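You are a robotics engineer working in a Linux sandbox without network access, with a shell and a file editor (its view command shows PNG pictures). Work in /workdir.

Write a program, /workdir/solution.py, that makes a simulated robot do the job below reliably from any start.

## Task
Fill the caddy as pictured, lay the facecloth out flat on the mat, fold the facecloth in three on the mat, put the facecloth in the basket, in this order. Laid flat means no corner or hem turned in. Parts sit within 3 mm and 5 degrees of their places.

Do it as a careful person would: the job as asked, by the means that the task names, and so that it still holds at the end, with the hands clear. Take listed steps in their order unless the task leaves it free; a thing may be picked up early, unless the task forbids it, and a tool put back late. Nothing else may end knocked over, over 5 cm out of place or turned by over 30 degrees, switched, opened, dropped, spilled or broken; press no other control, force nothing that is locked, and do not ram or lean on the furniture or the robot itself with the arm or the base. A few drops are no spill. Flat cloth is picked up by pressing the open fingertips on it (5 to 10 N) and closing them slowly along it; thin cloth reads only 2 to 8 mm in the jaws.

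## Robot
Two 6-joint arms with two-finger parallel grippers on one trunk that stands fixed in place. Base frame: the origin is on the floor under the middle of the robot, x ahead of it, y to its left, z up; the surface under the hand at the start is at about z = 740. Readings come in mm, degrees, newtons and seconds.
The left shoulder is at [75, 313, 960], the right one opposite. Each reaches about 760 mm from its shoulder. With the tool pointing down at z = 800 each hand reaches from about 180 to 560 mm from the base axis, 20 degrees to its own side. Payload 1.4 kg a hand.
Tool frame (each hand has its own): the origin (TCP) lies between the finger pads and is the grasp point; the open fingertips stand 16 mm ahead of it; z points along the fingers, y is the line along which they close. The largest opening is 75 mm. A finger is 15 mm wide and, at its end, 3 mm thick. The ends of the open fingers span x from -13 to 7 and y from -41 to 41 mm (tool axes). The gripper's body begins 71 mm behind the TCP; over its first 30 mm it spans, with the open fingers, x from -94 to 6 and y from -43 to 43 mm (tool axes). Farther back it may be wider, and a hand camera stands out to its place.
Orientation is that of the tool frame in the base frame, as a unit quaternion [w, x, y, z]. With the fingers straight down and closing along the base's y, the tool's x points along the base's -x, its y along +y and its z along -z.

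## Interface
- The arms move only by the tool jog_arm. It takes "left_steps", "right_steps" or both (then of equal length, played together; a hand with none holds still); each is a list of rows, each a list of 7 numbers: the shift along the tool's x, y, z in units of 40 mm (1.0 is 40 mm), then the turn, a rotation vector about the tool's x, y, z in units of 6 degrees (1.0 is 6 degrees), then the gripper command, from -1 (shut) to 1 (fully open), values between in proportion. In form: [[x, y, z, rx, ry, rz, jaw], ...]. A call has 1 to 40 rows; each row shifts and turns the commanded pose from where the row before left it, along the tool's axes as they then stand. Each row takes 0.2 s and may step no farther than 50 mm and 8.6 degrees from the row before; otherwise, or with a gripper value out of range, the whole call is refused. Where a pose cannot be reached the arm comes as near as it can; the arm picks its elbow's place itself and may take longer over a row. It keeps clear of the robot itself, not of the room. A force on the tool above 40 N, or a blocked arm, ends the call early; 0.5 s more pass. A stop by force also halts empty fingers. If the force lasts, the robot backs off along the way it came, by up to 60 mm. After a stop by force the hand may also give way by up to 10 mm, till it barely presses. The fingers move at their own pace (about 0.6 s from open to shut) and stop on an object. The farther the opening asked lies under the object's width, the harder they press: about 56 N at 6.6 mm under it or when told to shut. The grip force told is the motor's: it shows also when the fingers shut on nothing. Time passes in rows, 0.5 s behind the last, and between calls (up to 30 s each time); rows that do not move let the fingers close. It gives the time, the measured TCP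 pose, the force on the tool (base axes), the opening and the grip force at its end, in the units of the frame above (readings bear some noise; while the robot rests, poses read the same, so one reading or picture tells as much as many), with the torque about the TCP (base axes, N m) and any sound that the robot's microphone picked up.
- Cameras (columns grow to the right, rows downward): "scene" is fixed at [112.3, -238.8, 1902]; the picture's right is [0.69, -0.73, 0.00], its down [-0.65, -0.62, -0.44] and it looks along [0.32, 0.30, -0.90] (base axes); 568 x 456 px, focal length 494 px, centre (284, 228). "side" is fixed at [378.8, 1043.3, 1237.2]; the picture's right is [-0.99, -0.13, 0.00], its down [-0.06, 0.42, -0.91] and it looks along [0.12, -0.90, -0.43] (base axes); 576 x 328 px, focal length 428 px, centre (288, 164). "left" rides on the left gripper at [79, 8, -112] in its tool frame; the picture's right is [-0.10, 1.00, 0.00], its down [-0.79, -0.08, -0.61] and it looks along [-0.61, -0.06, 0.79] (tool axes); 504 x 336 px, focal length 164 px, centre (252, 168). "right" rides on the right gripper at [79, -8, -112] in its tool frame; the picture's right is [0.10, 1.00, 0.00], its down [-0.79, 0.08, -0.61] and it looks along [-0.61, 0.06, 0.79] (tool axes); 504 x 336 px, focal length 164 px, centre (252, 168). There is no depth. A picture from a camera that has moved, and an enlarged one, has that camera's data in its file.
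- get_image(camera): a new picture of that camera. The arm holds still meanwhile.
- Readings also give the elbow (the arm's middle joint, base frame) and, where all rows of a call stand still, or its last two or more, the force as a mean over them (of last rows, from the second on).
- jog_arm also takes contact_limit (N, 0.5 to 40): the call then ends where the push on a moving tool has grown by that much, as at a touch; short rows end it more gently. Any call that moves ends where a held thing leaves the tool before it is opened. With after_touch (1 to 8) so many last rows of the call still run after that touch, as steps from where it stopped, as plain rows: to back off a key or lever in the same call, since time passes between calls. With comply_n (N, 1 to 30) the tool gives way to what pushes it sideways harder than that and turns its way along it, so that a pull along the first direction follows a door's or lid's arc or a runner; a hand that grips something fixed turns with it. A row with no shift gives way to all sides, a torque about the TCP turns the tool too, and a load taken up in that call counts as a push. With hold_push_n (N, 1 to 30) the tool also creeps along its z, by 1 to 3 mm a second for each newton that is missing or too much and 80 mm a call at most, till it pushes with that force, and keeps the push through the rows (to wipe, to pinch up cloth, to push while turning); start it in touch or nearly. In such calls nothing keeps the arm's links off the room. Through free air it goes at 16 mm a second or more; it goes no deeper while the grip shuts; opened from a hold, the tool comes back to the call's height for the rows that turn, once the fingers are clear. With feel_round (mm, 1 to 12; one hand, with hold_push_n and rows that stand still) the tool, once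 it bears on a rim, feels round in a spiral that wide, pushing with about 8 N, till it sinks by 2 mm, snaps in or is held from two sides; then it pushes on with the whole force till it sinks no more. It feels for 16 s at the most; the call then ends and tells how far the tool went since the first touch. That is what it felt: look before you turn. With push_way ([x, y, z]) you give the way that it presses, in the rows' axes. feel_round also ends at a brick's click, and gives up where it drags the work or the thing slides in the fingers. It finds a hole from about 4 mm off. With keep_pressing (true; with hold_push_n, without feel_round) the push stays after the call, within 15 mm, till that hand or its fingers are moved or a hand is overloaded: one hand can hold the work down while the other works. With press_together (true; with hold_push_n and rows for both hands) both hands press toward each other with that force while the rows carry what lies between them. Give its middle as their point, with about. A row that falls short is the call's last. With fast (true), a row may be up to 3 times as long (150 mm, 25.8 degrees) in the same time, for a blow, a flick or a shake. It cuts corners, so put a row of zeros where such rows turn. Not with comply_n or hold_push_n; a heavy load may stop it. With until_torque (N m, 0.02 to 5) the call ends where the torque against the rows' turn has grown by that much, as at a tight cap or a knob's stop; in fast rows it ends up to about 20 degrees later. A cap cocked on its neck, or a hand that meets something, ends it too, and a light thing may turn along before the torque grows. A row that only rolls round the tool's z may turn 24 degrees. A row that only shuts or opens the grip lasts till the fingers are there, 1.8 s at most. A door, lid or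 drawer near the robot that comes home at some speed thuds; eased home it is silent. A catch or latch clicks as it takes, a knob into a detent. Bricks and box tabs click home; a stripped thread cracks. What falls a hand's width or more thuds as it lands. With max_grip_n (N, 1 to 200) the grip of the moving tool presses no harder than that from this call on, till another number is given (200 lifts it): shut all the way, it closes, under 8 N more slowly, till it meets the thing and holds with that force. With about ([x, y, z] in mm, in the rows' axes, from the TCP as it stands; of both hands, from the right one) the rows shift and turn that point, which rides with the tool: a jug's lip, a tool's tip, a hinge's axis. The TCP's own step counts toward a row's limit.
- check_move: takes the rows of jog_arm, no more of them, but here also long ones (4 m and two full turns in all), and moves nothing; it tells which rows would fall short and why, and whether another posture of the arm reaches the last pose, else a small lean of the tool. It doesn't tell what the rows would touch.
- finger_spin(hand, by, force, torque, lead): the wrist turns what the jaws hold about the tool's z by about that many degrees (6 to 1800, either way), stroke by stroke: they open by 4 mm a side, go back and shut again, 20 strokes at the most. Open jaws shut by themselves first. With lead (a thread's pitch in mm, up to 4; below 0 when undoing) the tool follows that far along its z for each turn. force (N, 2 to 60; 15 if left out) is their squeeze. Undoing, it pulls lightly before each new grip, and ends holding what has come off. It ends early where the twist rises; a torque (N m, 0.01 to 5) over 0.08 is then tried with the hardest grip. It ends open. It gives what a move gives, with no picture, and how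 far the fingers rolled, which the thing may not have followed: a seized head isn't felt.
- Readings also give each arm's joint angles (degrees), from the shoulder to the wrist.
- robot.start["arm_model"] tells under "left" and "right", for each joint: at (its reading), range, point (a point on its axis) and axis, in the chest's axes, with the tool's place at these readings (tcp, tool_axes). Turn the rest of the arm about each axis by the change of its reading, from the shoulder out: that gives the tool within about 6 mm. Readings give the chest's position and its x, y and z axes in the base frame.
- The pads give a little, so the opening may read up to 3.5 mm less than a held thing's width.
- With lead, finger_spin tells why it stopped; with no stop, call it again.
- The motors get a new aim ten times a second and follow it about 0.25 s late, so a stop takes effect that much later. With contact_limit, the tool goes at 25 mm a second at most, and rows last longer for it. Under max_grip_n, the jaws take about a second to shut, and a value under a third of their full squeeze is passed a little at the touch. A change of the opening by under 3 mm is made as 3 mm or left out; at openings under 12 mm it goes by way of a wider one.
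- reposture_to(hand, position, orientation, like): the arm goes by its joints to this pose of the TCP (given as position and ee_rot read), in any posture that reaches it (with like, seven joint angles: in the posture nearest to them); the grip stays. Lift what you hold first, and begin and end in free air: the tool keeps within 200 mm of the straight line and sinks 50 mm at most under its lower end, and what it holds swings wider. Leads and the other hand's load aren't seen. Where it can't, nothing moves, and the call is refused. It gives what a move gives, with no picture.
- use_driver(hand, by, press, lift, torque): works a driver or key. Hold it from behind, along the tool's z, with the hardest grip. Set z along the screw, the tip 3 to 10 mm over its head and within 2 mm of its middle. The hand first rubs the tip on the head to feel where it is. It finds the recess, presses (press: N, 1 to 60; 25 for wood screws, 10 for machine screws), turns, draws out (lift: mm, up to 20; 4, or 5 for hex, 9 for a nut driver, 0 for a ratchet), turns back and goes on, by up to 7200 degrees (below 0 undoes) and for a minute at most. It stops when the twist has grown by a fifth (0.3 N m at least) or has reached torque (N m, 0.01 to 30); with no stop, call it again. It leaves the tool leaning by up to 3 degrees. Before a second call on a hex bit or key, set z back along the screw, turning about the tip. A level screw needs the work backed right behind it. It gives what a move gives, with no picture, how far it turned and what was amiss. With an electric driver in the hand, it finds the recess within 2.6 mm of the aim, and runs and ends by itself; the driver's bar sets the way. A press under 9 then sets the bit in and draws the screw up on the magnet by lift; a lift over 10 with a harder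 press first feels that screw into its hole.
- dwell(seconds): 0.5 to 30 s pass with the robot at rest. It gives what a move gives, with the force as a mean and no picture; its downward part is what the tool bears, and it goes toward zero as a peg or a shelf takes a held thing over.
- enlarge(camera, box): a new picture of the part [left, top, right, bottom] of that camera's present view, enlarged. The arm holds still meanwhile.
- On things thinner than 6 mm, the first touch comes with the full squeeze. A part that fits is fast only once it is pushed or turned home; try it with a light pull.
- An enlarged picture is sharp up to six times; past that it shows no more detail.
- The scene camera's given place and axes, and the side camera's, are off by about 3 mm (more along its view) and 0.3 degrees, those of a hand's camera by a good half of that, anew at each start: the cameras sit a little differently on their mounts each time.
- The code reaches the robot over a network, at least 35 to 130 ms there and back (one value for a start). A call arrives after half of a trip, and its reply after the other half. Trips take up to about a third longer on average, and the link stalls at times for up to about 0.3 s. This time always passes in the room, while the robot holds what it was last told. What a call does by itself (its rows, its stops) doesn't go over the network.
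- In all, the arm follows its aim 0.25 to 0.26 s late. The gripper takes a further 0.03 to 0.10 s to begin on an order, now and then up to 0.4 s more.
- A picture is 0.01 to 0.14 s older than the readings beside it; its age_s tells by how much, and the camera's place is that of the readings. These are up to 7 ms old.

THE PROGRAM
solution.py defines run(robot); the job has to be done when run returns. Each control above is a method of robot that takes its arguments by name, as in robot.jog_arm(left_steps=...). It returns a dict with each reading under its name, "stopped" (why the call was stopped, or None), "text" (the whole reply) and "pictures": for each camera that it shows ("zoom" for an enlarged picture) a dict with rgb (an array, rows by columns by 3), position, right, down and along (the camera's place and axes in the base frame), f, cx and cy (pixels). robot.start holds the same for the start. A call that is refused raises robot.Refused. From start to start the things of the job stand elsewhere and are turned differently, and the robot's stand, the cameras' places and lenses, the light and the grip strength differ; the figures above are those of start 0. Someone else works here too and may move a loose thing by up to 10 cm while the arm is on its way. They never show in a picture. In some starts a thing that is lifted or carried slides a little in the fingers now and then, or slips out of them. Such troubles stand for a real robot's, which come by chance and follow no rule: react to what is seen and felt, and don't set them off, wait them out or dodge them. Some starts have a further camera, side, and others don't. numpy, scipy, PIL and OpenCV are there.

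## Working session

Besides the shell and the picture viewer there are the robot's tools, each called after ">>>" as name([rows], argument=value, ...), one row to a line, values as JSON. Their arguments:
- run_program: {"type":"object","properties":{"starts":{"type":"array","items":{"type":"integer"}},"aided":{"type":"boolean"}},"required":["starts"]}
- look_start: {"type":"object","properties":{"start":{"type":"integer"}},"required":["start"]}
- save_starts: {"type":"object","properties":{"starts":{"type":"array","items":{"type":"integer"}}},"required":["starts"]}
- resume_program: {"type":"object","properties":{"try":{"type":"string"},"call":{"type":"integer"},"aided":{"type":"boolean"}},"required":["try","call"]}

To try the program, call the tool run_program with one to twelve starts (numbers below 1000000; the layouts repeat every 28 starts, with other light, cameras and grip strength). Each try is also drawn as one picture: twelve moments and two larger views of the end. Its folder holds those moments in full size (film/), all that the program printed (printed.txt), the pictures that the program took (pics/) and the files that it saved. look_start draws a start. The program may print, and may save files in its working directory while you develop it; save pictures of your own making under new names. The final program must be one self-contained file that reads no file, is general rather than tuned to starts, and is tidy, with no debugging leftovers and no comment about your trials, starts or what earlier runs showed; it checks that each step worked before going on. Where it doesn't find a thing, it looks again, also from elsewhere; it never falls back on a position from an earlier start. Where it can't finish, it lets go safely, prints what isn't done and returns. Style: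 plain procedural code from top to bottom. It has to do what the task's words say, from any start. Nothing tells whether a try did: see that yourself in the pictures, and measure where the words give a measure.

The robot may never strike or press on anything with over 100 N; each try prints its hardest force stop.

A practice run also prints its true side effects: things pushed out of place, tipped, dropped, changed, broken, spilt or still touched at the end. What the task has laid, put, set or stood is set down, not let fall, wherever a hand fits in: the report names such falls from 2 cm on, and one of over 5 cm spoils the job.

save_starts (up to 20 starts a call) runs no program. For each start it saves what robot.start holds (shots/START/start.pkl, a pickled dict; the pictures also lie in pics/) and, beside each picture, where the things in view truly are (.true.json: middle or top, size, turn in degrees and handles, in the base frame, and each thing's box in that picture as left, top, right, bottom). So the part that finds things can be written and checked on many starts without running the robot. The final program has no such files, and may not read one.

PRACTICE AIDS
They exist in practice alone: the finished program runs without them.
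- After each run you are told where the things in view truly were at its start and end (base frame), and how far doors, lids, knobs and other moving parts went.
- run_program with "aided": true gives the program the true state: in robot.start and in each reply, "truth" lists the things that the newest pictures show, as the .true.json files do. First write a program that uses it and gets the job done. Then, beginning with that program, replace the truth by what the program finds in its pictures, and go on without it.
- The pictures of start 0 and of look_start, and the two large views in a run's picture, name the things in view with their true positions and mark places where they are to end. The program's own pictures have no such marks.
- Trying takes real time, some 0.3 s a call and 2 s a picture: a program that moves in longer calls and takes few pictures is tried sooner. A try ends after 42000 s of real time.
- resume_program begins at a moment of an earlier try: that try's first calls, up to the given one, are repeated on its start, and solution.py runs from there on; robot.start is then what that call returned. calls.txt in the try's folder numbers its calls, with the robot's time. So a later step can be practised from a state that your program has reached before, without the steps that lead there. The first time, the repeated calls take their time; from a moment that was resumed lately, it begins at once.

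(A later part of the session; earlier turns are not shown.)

```bash
cd /workdir && cat src/p3_vision.py src/p4_world.py
```

```text
# ---------------------------------------------------------------- cameras and edge fitting

def camera_axes(cam):
    return Rotation.from_matrix(np.array([cam["right"], cam["down"], cam["along"]]).T).as_matrix()


def placed(cam, position, axes):
    return dict(cam, position=position, right=axes[:, 0], down=axes[:, 1], along=axes[:, 2])


def project(cam, points):
    d = np.asarray(points, float) - cam["position"]
    depth = np.maximum(d @ cam["along"], 1.0)
    return np.stack([cam["cx"] + cam["f"] * (d @ cam["right"]) / depth,
                     cam["cy"] + cam["f"] * (d @ cam["down"]) / depth], -1)


def on_level(cam, pixels, z):
    """Where the rays through these pixels meet the height z."""
    uv = (np.asarray(pixels, float) - [cam["cx"], cam["cy"]]) / cam["f"]
    rays = uv[..., :1] * cam["right"] + uv[..., 1:] * cam["down"] + cam["along"]
    return cam["position"] + rays * (z - cam["position"][2]) / np.minimum(rays[..., 2:], -1e-3)


def in_picture(cam, pixels, margin=0):
    height, width = cam["rgb"].shape[:2]
    return ((pixels > margin) & (pixels < [width - margin, height - margin])).all(-1)


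def sample(image, pixels):
    uv = (pixels - 0.5).astype(np.float32)
    return cv2.remap(image, uv[..., 0], uv[..., 1], cv2.INTER_LINEAR, borderMode=cv2.BORDER_REPLICATE)


def balanced(cam):
    """The picture in units of the table's colour, which is the commonest pale, nearly grey one."""
    rgb = cam["rgb"].astype(np.float32)
    pixels = rgb[::3, ::3].reshape(-1, 3) + 1
    light = pixels.mean(1)
    grey = pixels.min(1) > 0.62 * pixels.max(1)
    pale = grey & (light > 0.6 * np.percentile(light, 95))
    return rgb / np.median(pixels[pale] if pale.sum() > 100 else light[:, None], axis=0).astype(np.float32)


def segment(a, b, spacing):
    """Points along an edge and its direction; the inside lies to the left, seen from outside the body."""
    count = max(2, int(norm(b - a) / spacing))
    share = (np.arange(count)[:, None] + 0.5) / count
    return np.stack([a + share * (b - a), np.tile(unit(b - a), (count, 1))], 1)


def rectangle(sx, sy, z, spacing, y=0.0):
    c = [vec(a * sx / 2, y + b * sy / 2, z) for a, b in ((1, 1), (-1, 1), (-1, -1), (1, -1))]
    return [segment(c[i], c[(i + 1) % 4], spacing) for i in range(4)]


def circle(radius, z, count, y=0.0):
    a = np.linspace(0, 2 * np.pi, count, endpoint=False)
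    return np.stack([np.c_[radius * np.cos(a), y + radius * np.sin(a), z + 0 * a],
                     np.c_[-np.sin(a), np.cos(a), 0 * a]], 1)


def posed(edges, origin, R):
    return np.stack([edges[:, 0] @ R.T + origin, edges[:, 1] @ R.T], 1)


def edge_pixels(cam, edges):
    """The edge points in the picture and their outward normals."""
    uv = project(cam, edges[:, 0])
    along = project(cam, edges[:, 0] + 0.2 * edges[:, 1]) - uv
    along /= np.linalg.norm(along, axis=1, keepdims=True) + 1e-9
    return uv, np.c_[-along[:, 1], along[:, 0]]


def search_edges(image, uv, normals, reach, kinds, score):
    """For each point the offset along its normal of the best edge within reach, and its strength."""
    offsets = np.arange(-reach - 3.5, reach + 3.51, 0.5)
    lines = sample(image, uv[:, None] + normals[:, None] * offsets[:, None])
    wide = ndimage.uniform_filter1d(lines, 3, axis=1)
    step = ndimage.gaussian_filter1d(lines, 1.6, axis=1, order=1)[:, 6:-6] * 4
    size, offsets = np.linalg.norm(step, axis=-1), offsets[7:-7]
    a, b, c = size[:, :-2], size[:, 1:-1], size[:, 2:]
    value = np.clip(score(kinds[:, None], wide[:, :-12], wide[:, 12:], step)[:, 1:-1], 0, None) * (b >= a) * (b >= c)
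    best = np.arange(len(uv)), (np.sqrt(value) * (1 - 0.4 * (offsets / (reach + 1)) ** 2)).argmax(1)
    shift = np.clip(0.25 * (a - c) / np.minimum(a - 2 * b + c, -1e-6), -0.25, 0.25)
    return offsets[best[1]] + shift[best], value[best]


def fit_edges(image, model, x, spread, reaches, score, prior=None):
    """Fit the parameters x so that model(x) = (camera, edges, kinds, visible) lies on the picture's edges.

    Returns the parameters, the kinds of the visible points, which of those found their edge, and the covariance.
    """
    x, spread = np.array(x, float), np.array(spread, float)
    prior = x.copy() if prior is None else np.array(prior, float)
    for reach in reaches:
        cam, edges, kinds, visible = model(x)
        uv, normals = edge_pixels(cam, edges)
        use = visible & in_picture(cam, uv, 4)
        if use.sum() < 6:
            return x, kinds[use], np.zeros(use.sum(), bool), np.diag(spread ** 2)
        uv, normals = uv[use], normals[use]
        offset, strength = search_edges(image, uv, normals, reach, kinds[use], score)
        J = np.zeros((len(uv), len(x)))
        for i, nudge in enumerate(np.diag(spread * 0.01)):
            cam, edges = model(x + nudge)[:2]
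            J[:, i] = ((project(cam, edges[use, 0]) - uv) * normals).sum(1) * 100
        step = np.zeros(len(x))
        for scale in np.geomspace(reach / 2, max(0.5, reach / 6), 8):
            weight = np.clip(strength - 0.3, 0, 1) / (1 + ((offset - J @ step) / scale) ** 2) ** 2 / scale ** 2 / 4
            H = J.T @ (J * weight[:, None]) + np.eye(len(x))
            step = np.linalg.solve(H, J.T @ (weight * offset) + (prior - x) / spread)
        x = x + step * spread
    found = (strength > 0.5) & (np.abs(offset - J @ step) < max(1.0, reach / 2))
    return x, kinds[use], found, np.linalg.inv(H) * np.outer(spread, spread)


def edge_support(image, cam, edges, kinds, visible, score, gap):
    """How well the edges lie on the picture, judged from colours gap pixels to either side."""
    uv, normals = edge_pixels(cam, edges)
    inner, outer = sample(image, uv + gap * np.stack([-normals, normals]))
    value = np.clip(score(kinds, inner, outer, outer - inner), 0, 1.5)
    return float((value * (visible & in_picture(cam, uv, 2))).sum())


def ramp(value, low, high):
    return np.clip((value - low) / (high - low), 0, 1)


def lightness(c):
    return c.mean(-1)


def greenness(c):
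    return (c[..., 1] - c[..., 0]) / (lightness(c) + 0.05)


def yellowness(c):
    return ((c[..., 0] + c[..., 1]) / 2 - c[..., 2]) / (lightness(c) + 0.05)


# ---------------------------------------------------------------- the mat and the caddy as landmarks

MAT_SIZE, MAT_TOP = (340.0, 350.0), TABLE + 4
CADDY_SIZE, CADDY_TOP = (66.0, 170.0), TABLE + 28
POCKETS = {"shampoo": (62.0, 30.0, None), "lotion": (21.0, 30.0, None),
           "soap": (-19.0, 52.0, 20.0), "dental kit": (-60.0, 27.0, 22.0)}
MAT_EDGE, CADDY_EDGE, POCKET_EDGE = 0, 1, 2
MAT_EDGES = np.concatenate(rectangle(*MAT_SIZE, MAT_TOP, 7))
CADDY_EDGES = np.concatenate(rectangle(*CADDY_SIZE, CADDY_TOP, 4))
POCKET_EDGES = np.concatenate([circle(a / 2, CADDY_TOP, 36, y) if b is None
                               else np.concatenate(rectangle(a, b, CADDY_TOP, 2.6, y)) for y, a, b in POCKETS.values()])


def landmark_score(kinds, inner, outer, step):
    """Edge strength for the green mat on the table, the caddy's top, and its dark pockets; about 1 is clear."""
    rise = lightness(step)
    mat = rise / 0.1 * ramp(greenness(inner), 0.03, 0.12) * ramp(-greenness(outer), -0.12, -0.06) \
        * ramp(lightness(outer), 0.35, 0.55) * ramp(-yellowness(outer), -0.25, -0.15)
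    on_top = ramp(yellowness(inner), 0.08, 0.18) * ramp(lightness(inner), 0.35, 0.55) * ramp(greenness(inner), -0.3, -0.2)
    rim = (np.abs(rise) / 0.15 + np.maximum(0, step[..., 2] - step[..., 1]) / 0.08) * on_top * ramp(lightness(outer), 0.15, 0.25)
    pocket = rise / 0.12 * ramp(yellowness(outer), 0.08, 0.18) * ramp(greenness(outer), -0.3, -0.2) \
        * ramp(lightness(outer) / (lightness(inner) + 0.01), 1.15, 1.5) * ramp(yellowness(inner), 0.0, 0.1)
    return np.where(kinds == MAT_EDGE, mat, np.where(kinds == CADDY_EDGE, rim, pocket))


def landmark_edges(cam, mat=None, caddy=None):
    """Edges of the mat and the caddy, each given as (x, y, yaw), as this camera sees them."""
    edges, kinds = [], []
    if mat is not None:
        e = posed(MAT_EDGES, at(mat, 0), turn(mat[2]))
        facing = (np.cross(e[:, 1], UP) * (cam["position"] - e[:, 0])).sum(1) > 0
        e[facing, 0, 2] = TABLE
        edges.append(e)
        kinds.append(np.full(len(e), MAT_EDGE))
    if caddy is not None:
        for kind, local in ((CADDY_EDGE, CADDY_EDGES), (POCKET_EDGE, POCKET_EDGES)):
            edges.append(posed(local, at(caddy, 0), turn(caddy[2])))
            kinds.append(np.full(len(local), kind))
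    edges = np.concatenate(edges)
    return cam, edges, np.concatenate(kinds), (edges[:, 0] - cam["position"]) @ cam["along"] > 30


def nudged(cam, x, pivot):
    """The camera shifted by x[:3] (mm) and turned about the pivot by x[3:] (degrees)."""
    Q = rot(np.radians(x[3:6]))
    return placed(cam, pivot + x[:3] + Q @ (cam["position"] - pivot), Q @ camera_axes(cam))


# ---------------------------------------------------------------- looking

def scene_view(points=None):
    """A new scene picture, enlarged round the points if any are given, with the camera's place put right."""
    if points is None:
        cam = S["robot"].get_image(camera="scene")["pictures"]["scene"]
    else:
        cam = enlarged("scene", S["scene"], points)
    return placed(cam, S["scene"]["position"], camera_axes(S["scene"]))


def enlarged(name, cam, points):
    size = vec(*cam["rgb"].shape[1::-1])
    uv = project(cam, points)
    low = np.clip(uv.min(0) - 3, 0, size - 24)
    high = np.clip(uv.max(0) + 3, low + 24, size)
    return S["robot"].enlarge(camera=name, box=[int(v) for v in (*low, *high)])["pictures"]["zoom"]


def block(centre, half_x, half_y, top=TABLE, yaw=0.0):
    corners = np.array([[a * half_x, b * half_y, z] for a in (-1, 1) for b in (-1, 1) for z in (TABLE, top)])
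    return corners @ turn(yaw).T + at(centre, 0)


def level_grid(low, high, z, step):
    x, y = np.meshgrid(np.arange(low[0], high[0], step), np.arange(low[1], high[1], step), indexing="ij")
    return np.stack([x, y, np.full_like(x, z)], -1)


def from_above(cam, image, grid):
    uv = project(cam, grid)
    return sample(image, uv) * in_picture(cam, uv)[..., None]


def best_matches(evidence, grid, template, half, yaws, count=1):
    """Slide and turn template(x, y), which is 1 where evidence is expected and -1 where not. Gives (score, pose)s."""
    step = grid[1, 0, 0] - grid[0, 0, 0]
    axis = np.arange(-int(half / step), int(half / step) + 1) * step
    x, y = np.meshgrid(axis, axis, indexing="ij")
    found = []
    for yaw in yaws:
        c, s = direction(yaw)
        kernel = template(c * x + s * y, c * y - s * x).astype(np.float32)
        fit = cv2.filter2D(evidence.astype(np.float32), -1, kernel / kernel.clip(0).sum(), borderType=cv2.BORDER_CONSTANT)
        index = np.unravel_index(fit.argmax(), fit.shape)
        found.append((float(fit[index]), vec(*grid[index][:2], yaw)))
    return sorted(found, key=lambda match: -match[0])[:count]


def slab(x, y, size, margin):
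    """A template: 1 on a rectangle, -1 on a margin round it."""
    out = np.maximum(np.abs(x) - size[0] / 2, np.abs(y) - size[1] / 2)
    return (out < 0) * 2.0 - (out < margin)


def guess_mat(cam):
    grid = level_grid((150, -500), (900, 500), MAT_TOP, 5)
    colours = from_above(cam, balanced(cam), grid)
    green = (greenness(colours) > 0.15) & (lightness(colours) < 0.8) & (yellowness(colours) < 0.25)
    score, pose = best_matches(green, grid, lambda x, y: slab(x, y, MAT_SIZE, 30), 290, range(-45, 45, 3))[0]
    return pose if score > 0.3 else None


def fit_mat(cam, guess):
    """The mat's pose and, from its known size, a better place for the camera."""
    def model(x):
        return landmark_edges(nudged(cam, x, cam["position"]), mat=x[6:])

    x, _, found, _ = fit_edges(balanced(cam), model, np.r_[np.zeros(6), guess], [2, 2, 5, 0.2, 0.2, 0.2, 60, 60, 10],
                               [24, 12, 6, 3, 2], landmark_score)
    return (x[6:], model(x)[0]) if found.sum() > 60 else (None, cam)


def guess_caddy(cam):
    def template(x, y):
        shape = slab(x, y, CADDY_SIZE, 12)
        for middle, a, b in POCKETS.values():
            shape[np.hypot(x, y - middle) < a / 2 if b is None else slab(x, y - middle, (a, b), 0) > 0] = -1
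        return shape

    grid = level_grid((200, -100), (850, 750), CADDY_TOP, 2.5)
    colours = from_above(cam, balanced(cam), grid)
    stone = ramp(yellowness(colours), 0.1, 0.2) * ramp(greenness(colours), -0.3, -0.15) * ramp(lightness(colours), 0.55, 0.8)
    return [pose for score, pose in best_matches(stone, grid, template, 110, range(-180, 180, 6), 8) if score > 0.25]


def fit_caddy(cam, guesses):
    image, best, most = balanced(cam), None, 110
    for guess in guesses:
        x, _, found, _ = fit_edges(image, lambda x: landmark_edges(cam, caddy=x), guess, [20, 20, 10],
                                   [16, 8, 4, 2, 2], landmark_score)
        if found.sum() > most:
            best, most = x, found.sum()
    return best


def views_of(place, enlarge=()):
    """Pictures of this place, taken as they are asked for: from the scene camera, then from each hand held high.

    The scene camera's is the whole view, or one enlarged round each set of points given.
    """
    park()
    for points in enlarge or [None]:
        yield scene_view(points)
    for hand in sorted(HANDS, key=lambda hand: -SIDE[hand] * place[1]):
        toward = unit(from_shoulder(hand, place))
        P = at(place[:2] - toward * max(150, norm(from_shoulder(hand, place)) - 330), 980)
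        move({hand: [(P, attitude(heading(toward), 15))]}, straight=False, still=1)
        cam = hand_view(hand)
        park([hand])
        yield cam


def find_mat():
    S["scene"] = S["start"]["pictures"]["scene"]
    for cam in views_of(vec(480, 0)):
        guess = guess_mat(cam)
        if guess is not None:
            S["mat"], cam = fit_mat(scene_view(block(guess, 195, 200, yaw=guess[2])), guess)
            if S["mat"] is not None:
                S["scene"] = placed(S["scene"], cam["position"], camera_axes(cam))
                return True
    return False


def find_caddy():
    """Find the caddy, or see whether it is still where it was."""
    def closely(guesses):
        return fit_caddy(scene_view(block(guesses[0], 70, 115, yaw=guesses[0][2])), guesses) if guesses else None

    park()
    seen = None if S["caddy"] is None else closely([S["caddy"]])
    for cam in views_of(S["mat"][:2] + [80, 300]) if seen is None else []:
        seen = closely(guess_caddy(cam))
        if seen is not None:
            break
    if seen is not None and (S["caddy"] is None or norm(seen - S["caddy"]) > 2):
        S["caddy"] = seen
    print("caddy", seen)  # dbg
    return seen is not None


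def hand_view(hand, points=None):
    """A picture from the hand, enlarged round the points if any are given, placed as the arm model has it."""
    P, error = reading(hand)[0], hand_error(hand, angles(hand), camera=True)
    if points is None:
        cam = S["robot"].get_image(camera=hand)["pictures"][hand]
    else:
        cam = enlarged(hand, nudged(carried_camera(hand), error, P), points)
    return nudged(cam, error, P)


def carried_camera(hand):
    """The hand's camera where the present readings put it."""
    start = S["start"]
    cam = start["pictures"][hand]
    P, R = reading(hand)
    Q = R @ Rotation.from_quat(np.roll(start[hand + "_ee_rot"], -1)).as_matrix().T
    return placed(cam, P + Q @ (cam["position"] - start[hand + "_position"]), Q @ camera_axes(cam))


def sight_landmarks(hand, wide=False):
    """Look from the hand, measure where it is from the mat and the caddy, and learn from that."""
    cam = S["robot"].get_image(camera=hand)["pictures"][hand]
    image, P, q = balanced(cam), reading(hand)[0], angles(hand)
    expected = hand_error(hand, q, camera=True)

    def model(x):
        return landmark_edges(nudged(cam, x, P), S["mat"], S["caddy"])

    starts = [expected]
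    if wide:
        blurred = cv2.GaussianBlur(image, (0, 0), 1.5)
        turns = np.stack(np.meshgrid(*[np.arange(-6, 7, 3.0)] * 3), -1).reshape(-1, 3)
        starts = sorted((expected + np.r_[0, 0, 0, t] for t in turns),
                        key=lambda x: -edge_support(blurred, *model(x), landmark_score, 4))[:3]
    fits = [fit_edges(image, model, x, [12, 12, 12, 4, 4, 4], [12, 8, 5, 3, 2, 2] if wide else [6, 4, 3, 2, 2],
                      landmark_score, expected) for x in starts]
    x, _, found, covariance = max(fits, key=lambda fit: fit[2].sum())
    if found.sum() >= 90:
        learn_error(hand, q, x, covariance)
    return found.sum() >= 90


def calibrate(hand):
    """Learn the arm's errors by looking at the mat and the caddy from several poses over the table."""
    side, good = SIDE[hand], 0
    views = [(-150, 150, 200, -35, 10), (-40, 20, 170, 25, 28), (-110, 0, 140, -45, 5), (-60, 190, 140, -10, 25)]
    for dx, dy, height, swivel, pitch in views + [(dx - 30, dy + 30, h + 40, 0, p + 10) for dx, dy, h, _, p in views]:
        P = at(S["mat"][:2] + [dx, side * dy], TABLE + height)
        leans = [attitude(heading(from_shoulder(hand, P)) + side * swivel, pitch + more) for more in range(0, 31, 5)]
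        R = next((R for R in leans if reachable(hand, [(P, R)])), None)
        if R is not None and good < 4:
            move({hand: [(P, R)]}, straight=False, still=1)
            good += sight_landmarks(hand, wide=good < 2)
    return good >= 2
```

```bash
cd /workdir && cat src/p5_items.py src/p6_plan.py
```

```text
# ---------------------------------------------------------------- the toiletries

# Each has its origin at the middle of its foot, and its x along the longer side of its pocket.
ORANGE, PINK, BLUE, GOLD, WHITE, LABEL = 3, 4, 5, 6, 7, 8
ITEMS = {"shampoo": (ORANGE, vec(28, 28, 77)), "lotion": (WHITE, vec(28, 28, 77)),
         "soap": (PINK, vec(50, 18, 48)), "dental kit": (BLUE, vec(25, 20, 85))}
BOTTLES = ("shampoo", "lotion")
SHOULDER, NECK, CAP_RADIUS = 57.0, 64.0, 9.5
POCKET_FLOOR = TABLE + 6


def colour_share(kind, c):
    """How surely (0 to 1) a balanced colour is of this kind."""
    red, yellow = -greenness(c), (c[..., 1] - c[..., 2]) / (lightness(c) + 0.05)
    if kind == ORANGE:
        return ramp(red, 0.12, 0.3) * ramp(yellow, 0.0, 0.04) * ramp(red - yellow, 0.0, 0.1)
    if kind == PINK:
        return ramp(red, 0.1, 0.2) * ramp(-yellow, -0.04, 0.0)
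    if kind == BLUE:
        return ramp(-yellow, 0.05, 0.15) * ramp(-red, 0.0, 0.05)
    if kind == GOLD:
        return ramp(yellow, 0.16, 0.3) * ramp(red, -0.02, 0.06) * ramp(yellow - red, -0.1, 0.05) * ramp(lightness(c), 0.12, 0.2)
    return ramp(-np.abs(red), -0.24, -0.12) * ramp(-np.abs(yellow), -0.29, -0.2) * ramp(lightness(c), 0.17, 0.3)


def item_score(kinds, inner, outer, step):
    """Edge strength for the outline of a toiletry; about 1 is clear."""
    value = np.zeros(inner.shape[:-1])
    for kind in np.unique(kinds):
        colour = ORANGE if kind == LABEL else kind
        inside = colour_share(colour, inner) * (1 - colour_share(colour, outer) * (0.0 if kind == WHITE else 0.85))
        value = np.where(kinds == kind, np.maximum(inside, colour_share(WHITE, inner) * (kind == LABEL)), value)
    return value * np.linalg.norm(step, axis=-1) / (lightness(inner + outer) * 0.08 + 0.04)


def item_parts(name):
    """Upright prisms (colour, corners, foot, top) that make up the item."""
    colour, size = ITEMS[name]
    if name in BOTTLES:
        ring = circle(1.0, 0, 36)[:, 0, :2]
        return [(colour, ring * size[0] / 2, 0.0, SHOULDER), (GOLD, ring * CAP_RADIUS, NECK, size[2])]
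    return [(colour, size[:2] / 2 * [[1, 1], [-1, 1], [-1, -1], [1, -1]], 0.0, size[2])]


def prism_edges(corners, foot, top, kind):
    """Points on a prism's edges, with their kind and the faces (a point and the normal) to their left and right."""
    edges, faces = [], []
    for before, a, b in zip(np.roll(corners, 1, 0), corners, np.roll(corners, -1, 0)):
        normal, earlier = np.cross(at(b - a, 0), UP), np.cross(at(a - before, 0), UP)
        for p, q, left, right in ((at(a, top), at(b, top), UP, normal), (at(a, foot), at(b, foot), normal, -UP),
                                  (at(a, foot), at(a, top), earlier, normal)):
            edges.append(segment(p, q, 2.5 if p[2] != q[2] else 1.5))
            faces.append(np.tile([left, right], (len(edges[-1]), 1, 1)))
    edges = np.concatenate(edges)
    return edges, np.concatenate(faces), np.where((kind == ORANGE) & (np.abs(edges[:, 0, 2] - 28) < 16), LABEL, kind)


ITEM_EDGES = {name: [np.concatenate(column) for column in
                     zip(*[prism_edges(corners, foot, top, kind) for kind, corners, foot, top in item_parts(name)])]
              for name in ITEMS}


def item_edges(cam, name, pose, chosen=None):
    """The item's edges, and which of them form its outline as this camera sees it."""
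    edges, faces, kinds = ITEM_EDGES[name]
    origin, R = pose
    eye = R.T @ (cam["position"] - origin) - edges[:, 0]
    left, right = ((faces[:, k] * eye).sum(1) > 0 for k in (0, 1))
    eye /= np.linalg.norm(eye, axis=1, keepdims=True)
    outline = (left != right) & (np.abs((eye * edges[:, 1]).sum(1)) < 0.95)
    if name in BOTTLES:
        outline &= ~np.isin(edges[:, 0, 2], (SHOULDER, NECK)) | (eye[:, 2] > 0.9)
    edges = posed(edges, origin, R)
    edges[right, 1] *= -1
    return cam, edges, kinds, outline & ((edges[:, 0] - cam["position"]) @ cam["along"] > 25)


def resting_ways(name):
    """Orientations in which the item can rest on a table, each with the height of its middle; upright comes first."""
    size = ITEMS[name][1]
    ways = [(np.eye(3), size[2] / 2), (rot([np.pi / 2, 0, 0]), size[1] / 2)]
    return ways + [(rot([0, np.pi / 2, 0]), size[0] / 2)] * (name == "dental kit")


def resting_pose(name, way, x, floor):
    """The pose of an item that rests this way with its middle over x[:2], turned by x[2]."""
    R, height = resting_ways(name)[way]
    R = turn(x[2]) @ R
    return at(x, floor + height) - R[:, 2] * ITEMS[name][1][2] / 2, R


def resting_place(name, pose):
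    """The way in which the item rests at this pose, and the place (x, y, yaw) of its middle."""
    way = int(np.argmax([abs(R[2] @ pose[1][2]) for R, _ in resting_ways(name)]))
    return way, np.r_[middle(name, pose)[:2], heading((pose[1] @ resting_ways(name)[way][0].T)[:, 0])]


def middle(name, pose):
    return pose[0] + pose[1][:, 2] * ITEMS[name][1][2] / 2


def upright(pose):
    return pose[1][2, 2] > 0.95


def beyond(points, place, size):
    """How far the points lie outside a rectangle of this size at place (x, y, yaw); below 0 inside."""
    local = (np.asarray(points)[..., :2] - place[:2]) @ turn(place[2])[:2, :2]
    return (np.abs(local) - np.array(size) / 2).max(-1)


def floor_under(p):
    if beyond(p, S["caddy"], CADDY_SIZE) < -4:
        return CADDY_TOP
    return MAT_TOP if beyond(p, S["mat"], MAT_SIZE) < 0 else TABLE


def in_work_area(p):
    """Whether this place is on the table, in front of the instruction cards."""
    return -260 < p[0] - S["mat"][0] < 215 and -250 < p[1] - S["mat"][1] < 620


def colour_blobs(cam, image, kind, area):
    """Centres (pixels) of the patches of this colour that cover at least so many square mm, largest first."""
    mask = ndimage.binary_opening(colour_share(kind, cv2.GaussianBlur(image, (0, 0), 0.8)) > 0.5, np.ones((2, 2)))
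    _, _, stats, centres = cv2.connectedComponentsWithStats(mask.astype(np.uint8))
    places = on_level(cam, centres + 0.5, TABLE + 40)
    sizes = stats[:, 4] * ((places - cam["position"]) @ cam["along"] / cam["f"]) ** 2
    return [centres[i] + 0.5 for i in np.argsort(-sizes) if i and sizes[i] > area and in_work_area(places[i])]


def outline_share(kinds, found):
    """How much of the outline was found; a bottle's cap and body count equally."""
    shares = [found[part].sum() / max(12, part.sum()) for part in (kinds == GOLD, kinds != GOLD) if part.any()]
    return float(np.mean(shares)) if shares else 0.0


def fit_resting(cam, image, name, way, guess, reach=6.0):
    """Fit a resting item near the guess (x, y, yaw). Returns its pose and the share of its outline that was found."""
    floor = floor_under(guess)
    scale = cam["f"] / norm(at(guess, TABLE + 30) - cam["position"])
    x, kinds, found, _ = fit_edges(image, lambda x: item_edges(cam, name, resting_pose(name, way, x, floor + x[3])),
                                   np.r_[guess, 0], [10, 10, 15, 1.2],
                                   np.geomspace(max(3, reach * scale), max(2, 1.8 * scale), 4), item_score)
    return resting_pose(name, way, x, floor + x[3]), outline_share(kinds, found)


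def search_item(cam, name):
    """The pose of a loose item anywhere in this picture, standing or lying, or None."""
    image, (colour, size) = balanced(cam), ITEMS[name]
    marks = [(GOLD, 50, 70.0)] * (name in BOTTLES) + [(colour, 200, size[2] * 0.55)] * (colour != WHITE)
    best, most = None, 0.45 if colour == WHITE else 0.33
    for pixel, mark in [(pixel, mark) for kind, area, mark in marks for pixel in colour_blobs(cam, image, kind, area)[:8]]:
        for way in range(len(resting_ways(name))):
            guesses = []
            for yaw in np.arange(0, 360 if way else 1, 12) if name in BOTTLES else np.arange(0, 180, 15):
                origin, R = resting_pose(name, way, vec(0, 0, yaw), floor_under(on_level(cam, pixel, TABLE + 40)))
                spot = origin + R[:, 2] * mark
                x = np.r_[(on_level(cam, pixel, spot[2]) - spot)[:2], yaw]
                gap = max(1.5, 3 * cam["f"] / norm(at(x, TABLE) - cam["position"]))
                model = item_edges(cam, name, (origin + at(x, 0), R))
                guesses.append((edge_support(image, *model, item_score, gap) / (model[3].sum() + 1), x))
            for support, x in sorted(guesses, key=lambda guess: -guess[0])[:2]:
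                pose, share = fit_resting(cam, image, name, way, x) if support > 0.08 else (None, 0)
                share -= 0.08 * (way > 0)
                if share > most and (name not in BOTTLES or body_is_orange(cam, image, pose) == (colour == ORANGE)):
                    best, most = pose, share
    debug_fit("search", cam, name, best, most)  # dbg
    return best


def body_is_orange(cam, image, pose):
    points = np.array([circle(12, z, 16)[:, 0] for z in range(6, 62, 5)]) @ pose[1].T + pose[0]
    return colour_share(ORANGE, sample(image, project(cam, points))).mean() > 0.15


# ---------------------------------------------------------------- planning a grasp

def hand_points(width):
    """Points on the fingers, the gripper's body and its camera at this opening (tool frame of the left hand)."""
    points = []
    for up, front, thick in ((0, -13, 4), (10, -20, 6), (20, -27, 8), (30, -34, 10), (40, -42, 13), (50, -52, 16),
                             (62, -72, 21), (75, -94, 23)):
        points += [(x, side * (width / 2 + out), 16 - up) for x in np.linspace(front, 7, 3 + up // 8)
                   for side in (-1, 1) for out in (0, thick)]
    points += [(x, y, z) for x in np.linspace(-94, 10, 8) for y in np.linspace(-55, 55, 9) for z in (-68, -100)]
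    points += [(x, y, z) for x in (20, 35, 50, 65, 80, 97) for y in (-6, 8, 22) for z in (-100, -130)]
    return np.array(points, float)


def item_points(name):
    """Points on the body of an item, in its own frame."""
    _, corners, _, top = item_parts(name)[0]
    ring = corners[::3] if name in BOTTLES else np.concatenate(rectangle(*ITEMS[name][1][:2], 0, 6))[:, 0, :2]
    return np.array([at(p, z) for p in ring for z in (0, top / 2, top)])


def gap_to_item(points, name, pose):
    local = (points - pose[0]) @ pose[1]
    size = ITEMS[name][1]
    if name in BOTTLES:
        radial = np.hypot(local[..., 0], local[..., 1])
        return np.minimum(np.maximum(radial - size[0] / 2, np.maximum(local[..., 2] - NECK + 3, -local[..., 2])),
                          np.maximum(radial - CAP_RADIUS, np.abs(local[..., 2] - size[2] / 2) - size[2] / 2))
    return (np.abs(local - [0, 0, size[2] / 2]) - size / 2).max(-1)


def gap_to_things(points, skip=None):
    """The least gap from these points to the caddy, the cards behind it and every item but one."""
    gaps = [np.maximum(S["mat"][0] + 225 - points[..., 0], points[..., 2] - TABLE - 260),
            np.maximum(beyond(points, S["caddy"], CADDY_SIZE), points[..., 2] - CADDY_TOP)]
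    gaps += [gap_to_item(points, name, pose) for name, pose in item_poses().items() if name != skip]
    return float(np.min(gaps))


def seat(name):
    """The pose of the item in its pocket."""
    R = turn(S["caddy"][2])
    return at(S["caddy"], POCKET_FLOOR) + R[:, 1] * POCKETS[name][0], R


def item_poses():
    return {name: seat(name) if name in S["seated"] else pose for name, pose in S["items"].items()
            if pose is not None or name in S["seated"]}


def grasp_width(name, pose, R):
    size = ITEMS[name][1]
    return size[0] if name in BOTTLES else float(np.abs(pose[1].T @ R[:, 1]) @ size)


def grasps(name, pose, pitch, every):
    """Tool poses that hold a standing or lying item, each with the width held."""
    if upright(pose):
        yaws = np.arange(-120, 121, 15.0) if name in BOTTLES else heading(pose[1][:, 0]) + np.arange(0, 360, every)
        point = pose[0] + UP * {"soap": 39, "dental kit": 58}.get(name, 44)
    else:
        yaws = heading(pose[1][:, 2]) + vec(0, 180)
        point = at(pose[0] + pose[1][:, 2] * (32 if name == "soap" else 42), floor_under(middle(name, pose)))
        point[2] += 17 if pitch > 20 else 15
    for yaw in yaws:
        R = attitude(yaw, pitch)
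        yield (point - R @ vec(-4, 0, 7), R), grasp_width(name, pose, R)


def pose_merit(name, pose, width, lift, enough):
    """How good a place this is for the hand: below 0 if it cannot go there, else the higher the roomier."""
    points = hand_points(width) @ pose[1].T + pose[0]
    gap = gap_to_things(points, name)
    if gap < min(2.0, enough / 4) or points[:, 2].min() < TABLE + 1:
        return -1.0
    room = min(solve("left", *p)[1] for p in (pose, raised(pose, lift)))
    swivel = abs(wrap(yaw_of(pose) - heading(from_shoulder("left", pose[0]))))
    return -1.0 if room < 5 else 1 + min(gap, enough) / enough * 3 + min(room, 10) / 10 - min(swivel, 120) / 120


def like_goals(name, pose, goal, held):
    """The goal, turned about the vertical in all the ways that serve as well."""
    if upright(goal) and (name in BOTTLES or not upright(pose)):
        yaws = (S["caddy"][2] + vec(0, 10, -10, 45, 60, -60, -30) if upright(pose)
                else heading(from_shoulder("left", goal[0])) + vec(0, 45, -45, 100, -100))
        return [(goal[0], turn(yaw - yaw_of(combined(goal, held))) @ goal[1]) for yaw in yaws]
    return [goal, (goal[0], goal[1] @ turn(180))]


def plan_transfer(name, pose, goals, pitches=(5, 12, 19, 26, 32, 38, 44), every=180, enough=10):
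    """A grasp for the item with which the hand can also set it at one of these poses: (grasp, width, goal) or None."""
    best, most = None, 0.0
    for pitch in pitches:
        if most > 9.6 - abs(pitch) / 25:
            break
        places = {}
        for grasp, width in grasps(name, pose, pitch, every):
            merit = pose_merit(name, grasp, width + 16, 45, 10) - abs(pitch) / 100
            held = combined(inverted(pose), grasp)
            for goal in [like for goal in goals for like in like_goals(name, pose, goal, held)] if merit > -0.5 else []:
                place = combined(goal, held)
                key = tuple(np.round(np.r_[place[0], 20 * place[1].ravel(), width]))
                if key not in places:
                    places[key] = pose_merit(name, place, width + 4, 50, enough)
                if places[key] > 0 and merit + places[key] - abs(pitch) * 0.03 > most:
                    best, most = (grasp, width, goal), merit + places[key] - abs(pitch) * 0.03
    return best


def free_spots(name):
    """Upright poses on clear parts of the mat, the easiest for the left hand first."""
    spots = [at(S["mat"][:2] + [dx, dy], MAT_TOP) for dx in (-120, -70, -20) for dy in (120, 60, 0, -60)]
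    spots = [p for p in spots if gap_to_things(p + UP * vec(5, 25)[:, None], name) > 70]
    return [(p, turn(S["caddy"][2])) for p in sorted(spots, key=lambda p: abs(norm(from_shoulder("left", p)) - 380))[:4]]


def plan_seating(name):
    pose = S["items"][name]
    return plan_transfer(name, pose, [seat(name)], enough=2.4) if upright(pose) else None


def plan_setting_aside(name):
    """A transfer to the mat that leaves the item easier to take: stood up and squared, or at least turned."""
    pose, spots = S["items"][name], free_spots(name)
    if upright(pose):
        return plan_transfer(name, pose, spots, every=90)
    way = resting_place(name, pose)[0]
    across = heading(resting_ways(name)[way][0][:, 2])
    turned = [resting_pose(name, way, np.r_[p[:2], heading(from_shoulder("left", p)) + swivel - across], p[2])
              for p, _ in spots for swivel in (103, -103)]
    return plan_transfer(name, pose, spots, (-36, 42)) or plan_transfer(name, pose, turned, (0, 12, 24, 32))


def in_the_way(name, planner):
    """The loose item without which the planner would find a way, or None."""
    items = S["items"]
    for other in [other for other in items if other not in (name, *S["seated"]) and items[other] is not None]:
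        S["items"] = {**items, other: None}
        plan = planner(name)
        S["items"] = items
        if plan is not None:
            return other
    return None


def next_transfer(name):
    """What brings this item nearer to its pocket: (the item to move, its plan, whether that seats it) or None."""
    for planner in (plan_seating, plan_setting_aside):
        plan = planner(name)
        if plan is not None:
            return name, plan, planner is plan_seating
        other = in_the_way(name, planner)
        plan = other and plan_setting_aside(other)
        if plan is not None:
            return other, plan, False
    return None
```

```bash
cd /workdir && cat src/p7_caddy.py
```

```text
# ---------------------------------------------------------------- seeing the toiletries closely

def item_box(name, pose, margin=0.0):
    size = ITEMS[name][1]
    corners = np.array([[a, b, c] for a in (-1, 1) for b in (-1, 1) for c in (-1, 1)]) * (size / 2 + margin)
    return corners @ pose[1].T + middle(name, pose)


def survey_items():
    """Find the items that are not yet in the caddy."""
    missing = [name for name in ITEMS if name not in S["seated"]]
    areas = [block(S["mat"][:2] + [-30, y], 210, 230, TABLE + 60) for y in (330, 40)]
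    for cam in views_of(S["mat"][:2] + [-30, 300], areas):
        S["items"].update({name: search_item(cam, name) for name in missing})
        missing = [name for name in missing if S["items"][name] is None]
        if not missing:
            return


def sight_item(name):
    """Where the left hand's camera finds the item, looking first where it was last seen, or None."""
    pose = S["items"][name]
    cam = hand_view("left", item_box(name, pose, 16))
    seen, share = fit_resting(cam, balanced(cam), name, *resting_place(name, pose), 9)
    debug_fit("sight", cam, name, seen, share)  # dbg
    return seen if share > 0.45 else None


def moved(pose, x):
    return pose[0] + x[:3], rot(np.radians(x[3:6])) @ pose[1]


def fit_loosely(cam, image, name, pose, spread, reach, lowest):
    """Fit an item that may be shifted and tilted any way; only its outline above the height lowest is used."""
    def model(x):
        _, edges, kinds, visible = item_edges(cam, name, moved(pose, x))
        return cam, edges, kinds, visible & (edges[:, 0, 2] > lowest)

    scale = cam["f"] / norm(pose[0] - cam["position"])
    x, kinds, found, _ = fit_edges(image, model, np.zeros(6), spread, np.geomspace(max(3, reach * scale), 2.5, 5), item_score)
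    return moved(pose, x), outline_share(kinds[kinds != GOLD], found[kinds != GOLD])


def shadow_mask(cam, bodies, spread=9):
    """The pixels that these convex bodies, given by their corners, cover."""
    mask = np.zeros(cam["rgb"].shape[:2], np.uint8)
    for corners in bodies:
        if ((corners - cam["position"]) @ cam["along"]).min() > 10:
            cv2.fillConvexPoly(mask, cv2.convexHull(project(cam, corners).astype(np.int32)), 1)
    return cv2.dilate(mask, np.ones((spread, spread), np.uint8)).astype(np.float32)


def item_hull(name, pose):
    return [np.array([at(p, z) for p in corners for z in (foot, top)]) @ pose[1].T + pose[0]
            for _, corners, foot, top in item_parts(name)]


def sight_at_pocket(name, guesses, spread, lowest=-np.inf):
    """Measure in one picture how an item near one of these poses stands to its pocket. Returns its pose, or None.

    The pose is given as if the caddy stood just where it is believed to, so that the arm's errors drop out.
    """
    pivot = at(seat(name)[0], CADDY_TOP)
    cam = hand_view("left", np.r_[item_box(name, guesses[0], 8), block(pivot, 40, 60, CADDY_TOP, S["caddy"][2])])
    image, scale = balanced(cam), cam["f"] / norm(pivot - cam["position"])
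    view = nudged(cam, S["offset"], pivot)
    debug_case(view, name, guesses[0], spread, lowest)  # dbg
    fits = [(*fit_loosely(view, image, name, guess, np.array(spread) * slack, 4 * slack, lowest), doubt)
            for guess in guesses for slack, doubt in ((1, 0), (2, 0.05), (4, 0.12))]
    pose, share, _ = max(fits, key=lambda fit: fit[1] - fit[2])
    print("  fits", [round(f[1], 2) for f in fits])  # dbg
    debug_fit("held", view, name, pose, share)  # dbg
    others = [hull for other, p in item_poses().items() if other != name for hull in item_hull(other, p)]
    mask = shadow_mask(view, item_hull(name, pose) + others)

    def model(x):
        shifted, edges, kinds, visible = landmark_edges(nudged(view, x, pivot), caddy=S["caddy"])
        return shifted, edges, kinds, visible & (sample(mask, project(shifted, edges[None, :, 0]))[0] < 0.5)

    fits = [fit_edges(image, model, np.zeros(6), [4, 4, 3, 0.4, 0.4, 1.5], np.geomspace(r * scale, 2.5, 6), landmark_score)
            for r in (3, 9)]
    x, _, found, _ = max(fits, key=lambda fit: fit[2].sum())
    debug_caddy(model(x), x, found)  # dbg
    if share < (0.42 if ITEMS[name][0] == WHITE else 0.25):
        return None
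    x *= found.sum() >= max(15, 0.25 * len(found))
    S["offset"] = S["offset"] + x
    Q = rot(np.radians(x[3:]))
    return pivot + x[:3] + Q @ (pose[0] - pivot), Q @ pose[1]


def pocket_state(name):
    """What the left hand's camera shows of the item at its pocket: "seated", "askew" or "absent"."""
    foot, R = seat(name)
    wedged = [(foot + 12 * UP - way * 7 * R[:, 0], R @ rot([0, way * 0.44, 0])) for way in (-1, 1) if name not in BOTTLES]
    seen = sight_at_pocket(name, [(foot, R)] + wedged, [1.5, 1.5, 2, 2, 2, 2], CADDY_TOP + 2)
    print("seated", name, None if seen is None else (seen[0] - seat(name)[0], np.degrees(rotvec(seen[1]))), true_item(name))  # dbg
    if seen is None:
        return "absent"
    off = seen[0] - foot
    return "seated" if norm(off[:2]) < 4.5 and -9 < off[2] < 4 and seen[1][2, 2] > 0.99 else "askew"


def inspect_pocket(name):
    """Go and look at the item's pocket."""
    views = [(seat(name)[0] + UP * 100, attitude(S["caddy"][2], pitch)) for pitch in range(10, 50, 5)]
    travel("left", next((view for view in views if reachable("left", [view])), views[-1]), {"left": 60})
    sight_landmarks("left")
    S["offset"] = np.zeros(6)
    return pocket_state(name)


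# ---------------------------------------------------------------- filling the caddy

ITEM_GRIP = 22.0            # newtons: firm, but kind to a carton


def holding(width):
    return abs(opening("left") - width + 1) < 4.5


def travel(hand, goal, jaws=None, height=890):
    """Go over everything on the table to this pose. Returns why it stopped early, or None."""
    rise([hand], height)
    over = raised(goal, max(0, height - goal[0][2]))
    out = unit(from_shoulder(hand, goal[0]))
    choices = [(at(over[0][:2] - back * out, over[0][2]), rot(np.radians(lean) * vec(out[1], -out[0], 0)) @ goal[1])
               for back in (0, 20, 40) for lean in (0, 5, 10, 20)]
    return (move({hand: [next((pose for pose in choices if reachable(hand, [pose], 2)), goal)]}, jaws, straight=False)
            or move({hand: [goal]}, speed=150, still=1))


def take(name, grasp, width):
    """Bring the hand over the item and look again; grip it if it is still there. Returns its pose in the tool frame."""
    expected = S["items"][name]
    hover = raised(grasp, max(40, item_box(name, expected)[:, 2].max() + 32 - grasp[0][2]))
    if travel("left", hover, {"left": width + 16}):
        return None
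    sight_landmarks("left")
    seen = sight_item(name)
    if seen is None or norm(middle(name, seen) - middle(name, expected)) > 12:
        return None
    if name in BOTTLES and upright(seen):
        seen = seen[0], expected[1]
    grasp = combined(seen, combined(inverted(expected), grasp))
    settle({"left": (at(grasp[0], hover[0][2]), grasp[1])}, 2.5, 3)
    if creep({"left": raised(grasp, 10)}):
        return None
    settle({"left": grasp}, 1.8, 3)
    held = combined(inverted(tool_pose("left")), seen)
    grip({"left": 0}, max_grip_n=ITEM_GRIP)
    show("left", "gripped")  # dbg
    if not holding(width):
        grip({"left": width + 16})
        return None
    held[0][1] = 0
    return held


def carry_height(name, held, start, end, width):
    """The least height above the table at which hand and item pass everything on the way from start to end."""
    points = np.r_[hand_points(width), item_points(name) @ held[1].T + held[0]]
    for height in (45, 60, 75, 100, 120):
        (P0, R0), (P1, R1) = (combined((at(pose[0], TABLE + height), pose[1]), inverted(held)) for pose in (start, end))
        gaps = [gap_to_things(points @ (R0 @ rot(s * rotvec(R0.T @ R1))).T + P0 + s * (P1 - P0), name) for s in np.linspace(0, 1, 25)]
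        if min(gaps[2:20]) > 13 and min(gaps) > 2:
            break
    return height


def carry(name, held, goal, width):
    """Carry the held item, no higher than need be, to above the goal. Returns whether it got there in the hand."""
    start = combined(tool_pose("left"), held)
    height = carry_height(name, held, start, goal, width)
    way = [combined((at(pose[0], TABLE + height), pose[1]), inverted(held)) for pose in (start, goal)]
    stopped = move({"left": way}, speed=120)
    print("carry", height, stopped, opening("left"), true_item(name))  # dbg
    return not stopped and holding(width)


def insert(name, held, goal, width):
    """Put the held item into its pocket. Returns whether it went all the way down.

    It is brought over the pocket by sight, leaning so that one corner dips in, and is then
    swept against the pocket's walls and righted.
    """
    size, square = ITEMS[name][1], name not in BOTTLES
    rim = at(goal[0], CADDY_TOP)
    ahead = at(direction(yaw_of(combined(goal, inverted(held)))), 0)
    aside = np.cross(UP, ahead)
    lean = np.radians(7.0 * square * ahead - (5.0 if name == "soap" else 7.5) * aside)
    dip = size[0] / 2 * abs(lean @ aside) + size[1] / 2 * abs(lean @ ahead)

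    def tool_at(forward, left, deep, share):
        Q = rot(share * lean)
        return combined((rim + forward * ahead + left * aside - deep * Q[:, 2], Q @ goal[1]), inverted(held))

    def depth():
        return CADDY_TOP - combined(tool_pose("left"), held)[0][2]

    S["offset"] = np.zeros(6)
    move({"left": [tool_at(0, 0, -17 - dip, 1)]}, speed=100)
    for forward, left, across in ((3.5, 3, 0), (5, 4.5, 2), (2.5, 2, -2), (6, 3, 3), (3.5, 5.5, -3)):
        left, sweep = (left, -4.5) if square else (across, -across)
        settle({"left": tool_at(0, 0, -15 - dip, 1)}, 3, 2, held[0])
        tool = tool_pose("left")
        seen = sight_at_pocket(name, [combined(tool, held)], [2.5, 1.5, 1.3, 1.5, 3, 1.5]) if holding(width) else None
        if seen is None:
            return False
        print("held change", combined(inverted(tool), seen)[0] - held[0], np.degrees(rotvec(combined(inverted(tool), seen)[1] @ held[1].T)), "foot", seen[0] - rim, true_item(name))  # dbg
        held = combined(inverted(tool), seen)
        if not square:
            goal = goal[0], turn(heading(ahead) - yaw_of(combined(goal, inverted(held)))) @ goal[1]
        settle({"left": tool_at(forward, left, -dip - 4, 1)}, 1.3, 4, held[0])
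        for where in ((forward, left, 6, 1), (-1, -1 * square, 8, 1), (-5, sweep, 10, 1), (-2, sweep / 2, 13, 0.5), (0, 0, 14, 0)):
            creep({"left": tool_at(*where)}, held[0])
        print("swept", name, combined(tool_pose("left"), held)[0] - rim, true_item(name), S["reply"]["clock"])  # dbg
        if depth() > 8:
            for deep in (19, 25):
                creep({"left": tool_at(0, 0, deep, 0)}, held[0], insist=True)
            print("sunk", combined(tool_pose("left"), held)[0] - rim, true_item(name), S["reply"]["left_wrist_force"])  # dbg
            if depth() < 18:
                press("left", 7, 12, feel_round=3)
                renew_aim("left", angles("left"))
                print("after feel", combined(tool_pose("left"), held)[0] - rim, true_item(name), S["reply"]["clock"], S["reply"]["left_wrist_force"])  # dbg
            if depth() > 15:
                return holding(width)
        print("BLOCKED", depth())  # dbg
        creep({"left": raised(tool_pose("left"), 12 + max(0, depth()))})
    return False


def let_go(width):
    """Open the left hand just enough and draw it straight up."""
    P, R = tool_pose("left")
    grip({"left": width + 6})
    creep({"left": (P + UP * 12, R)})
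    creep({"left": (P + UP * 38, R)})


def set_down(name, held, goal, width):
    """Set the held item down at this pose."""
    carry(name, held, goal, width)
    if holding(width):
        settle({"left": raised(combined(goal, inverted(held)), 7)}, 3, 2)
        press("left", 2, 10)
        renew_aim("left", angles("left"))
        let_go(width + 6)


def transfer(name, plan, into_pocket):
    """Carry out a plan. Returns whether the item is then seen in its pocket."""
    grasp, width, goal = plan
    print("PLAN", name, into_pocket, round(yaw_of(grasp)), round(pitch_of(grasp)), goal[0], upright(goal), S["reply"]["clock"])  # dbg
    held = take(name, grasp, width)
    if held is None:
        print("NOT TAKEN", true_item(name))  # dbg
        return False
    if into_pocket and carry(name, held, goal, width) and insert(name, held, goal, width):
        let_go(width)
        return pocket_state(name) == "seated" or inspect_pocket(name) == "seated"
    if holding(width):
        print("SET DOWN")  # dbg
        set_down(name, held, (free_spots(name)[0][0], goal[1]) if into_pocket else goal, width)
    return False


def take_out(name):
    """Lift an item that sticks askew in its pocket out again and stand it on the mat. Returns whether it was gripped."""
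    spot = free_spots(name)[0]
    plan = plan_transfer(name, spot, [seat(name)], enough=2.4)
    print("TAKE OUT", name, plan is not None)  # dbg
    if plan is None:
        return False
    grasp, width, goal = plan
    held = combined(inverted(grasp), spot)
    grasp = combined(goal, inverted(held))
    travel("left", raised(grasp, 62), {"left": width + 10})
    for height in (62, 30, 3):
        settle({"left": raised(grasp, height)}, 1.8, 3)
    grip({"left": 0}, max_grip_n=ITEM_GRIP)
    if not holding(width):
        let_go(width)
        return False
    set_down(name, held, spot, width)
    return True


def fill(name):
    """Put one item into its pocket, looking afresh before every attempt. Returns whether it is seen there."""
    for _ in range(12):
        find_caddy()
        survey_items()
        pose = S["items"][name]
        state = inspect_pocket(name) if pose is None or beyond(pose[0], S["caddy"], CADDY_SIZE) < 0 else "absent"
        if state == "askew" and take_out(name):
            continue
        step = None if state == "seated" or pose is None else next_transfer(name)
        if state == "seated" or step is not None and transfer(*step):
            S["seated"].append(name)
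            return True
        if step is None: print("NO STEP", name, state, pose, true_item(name))  # dbg
    return False
```

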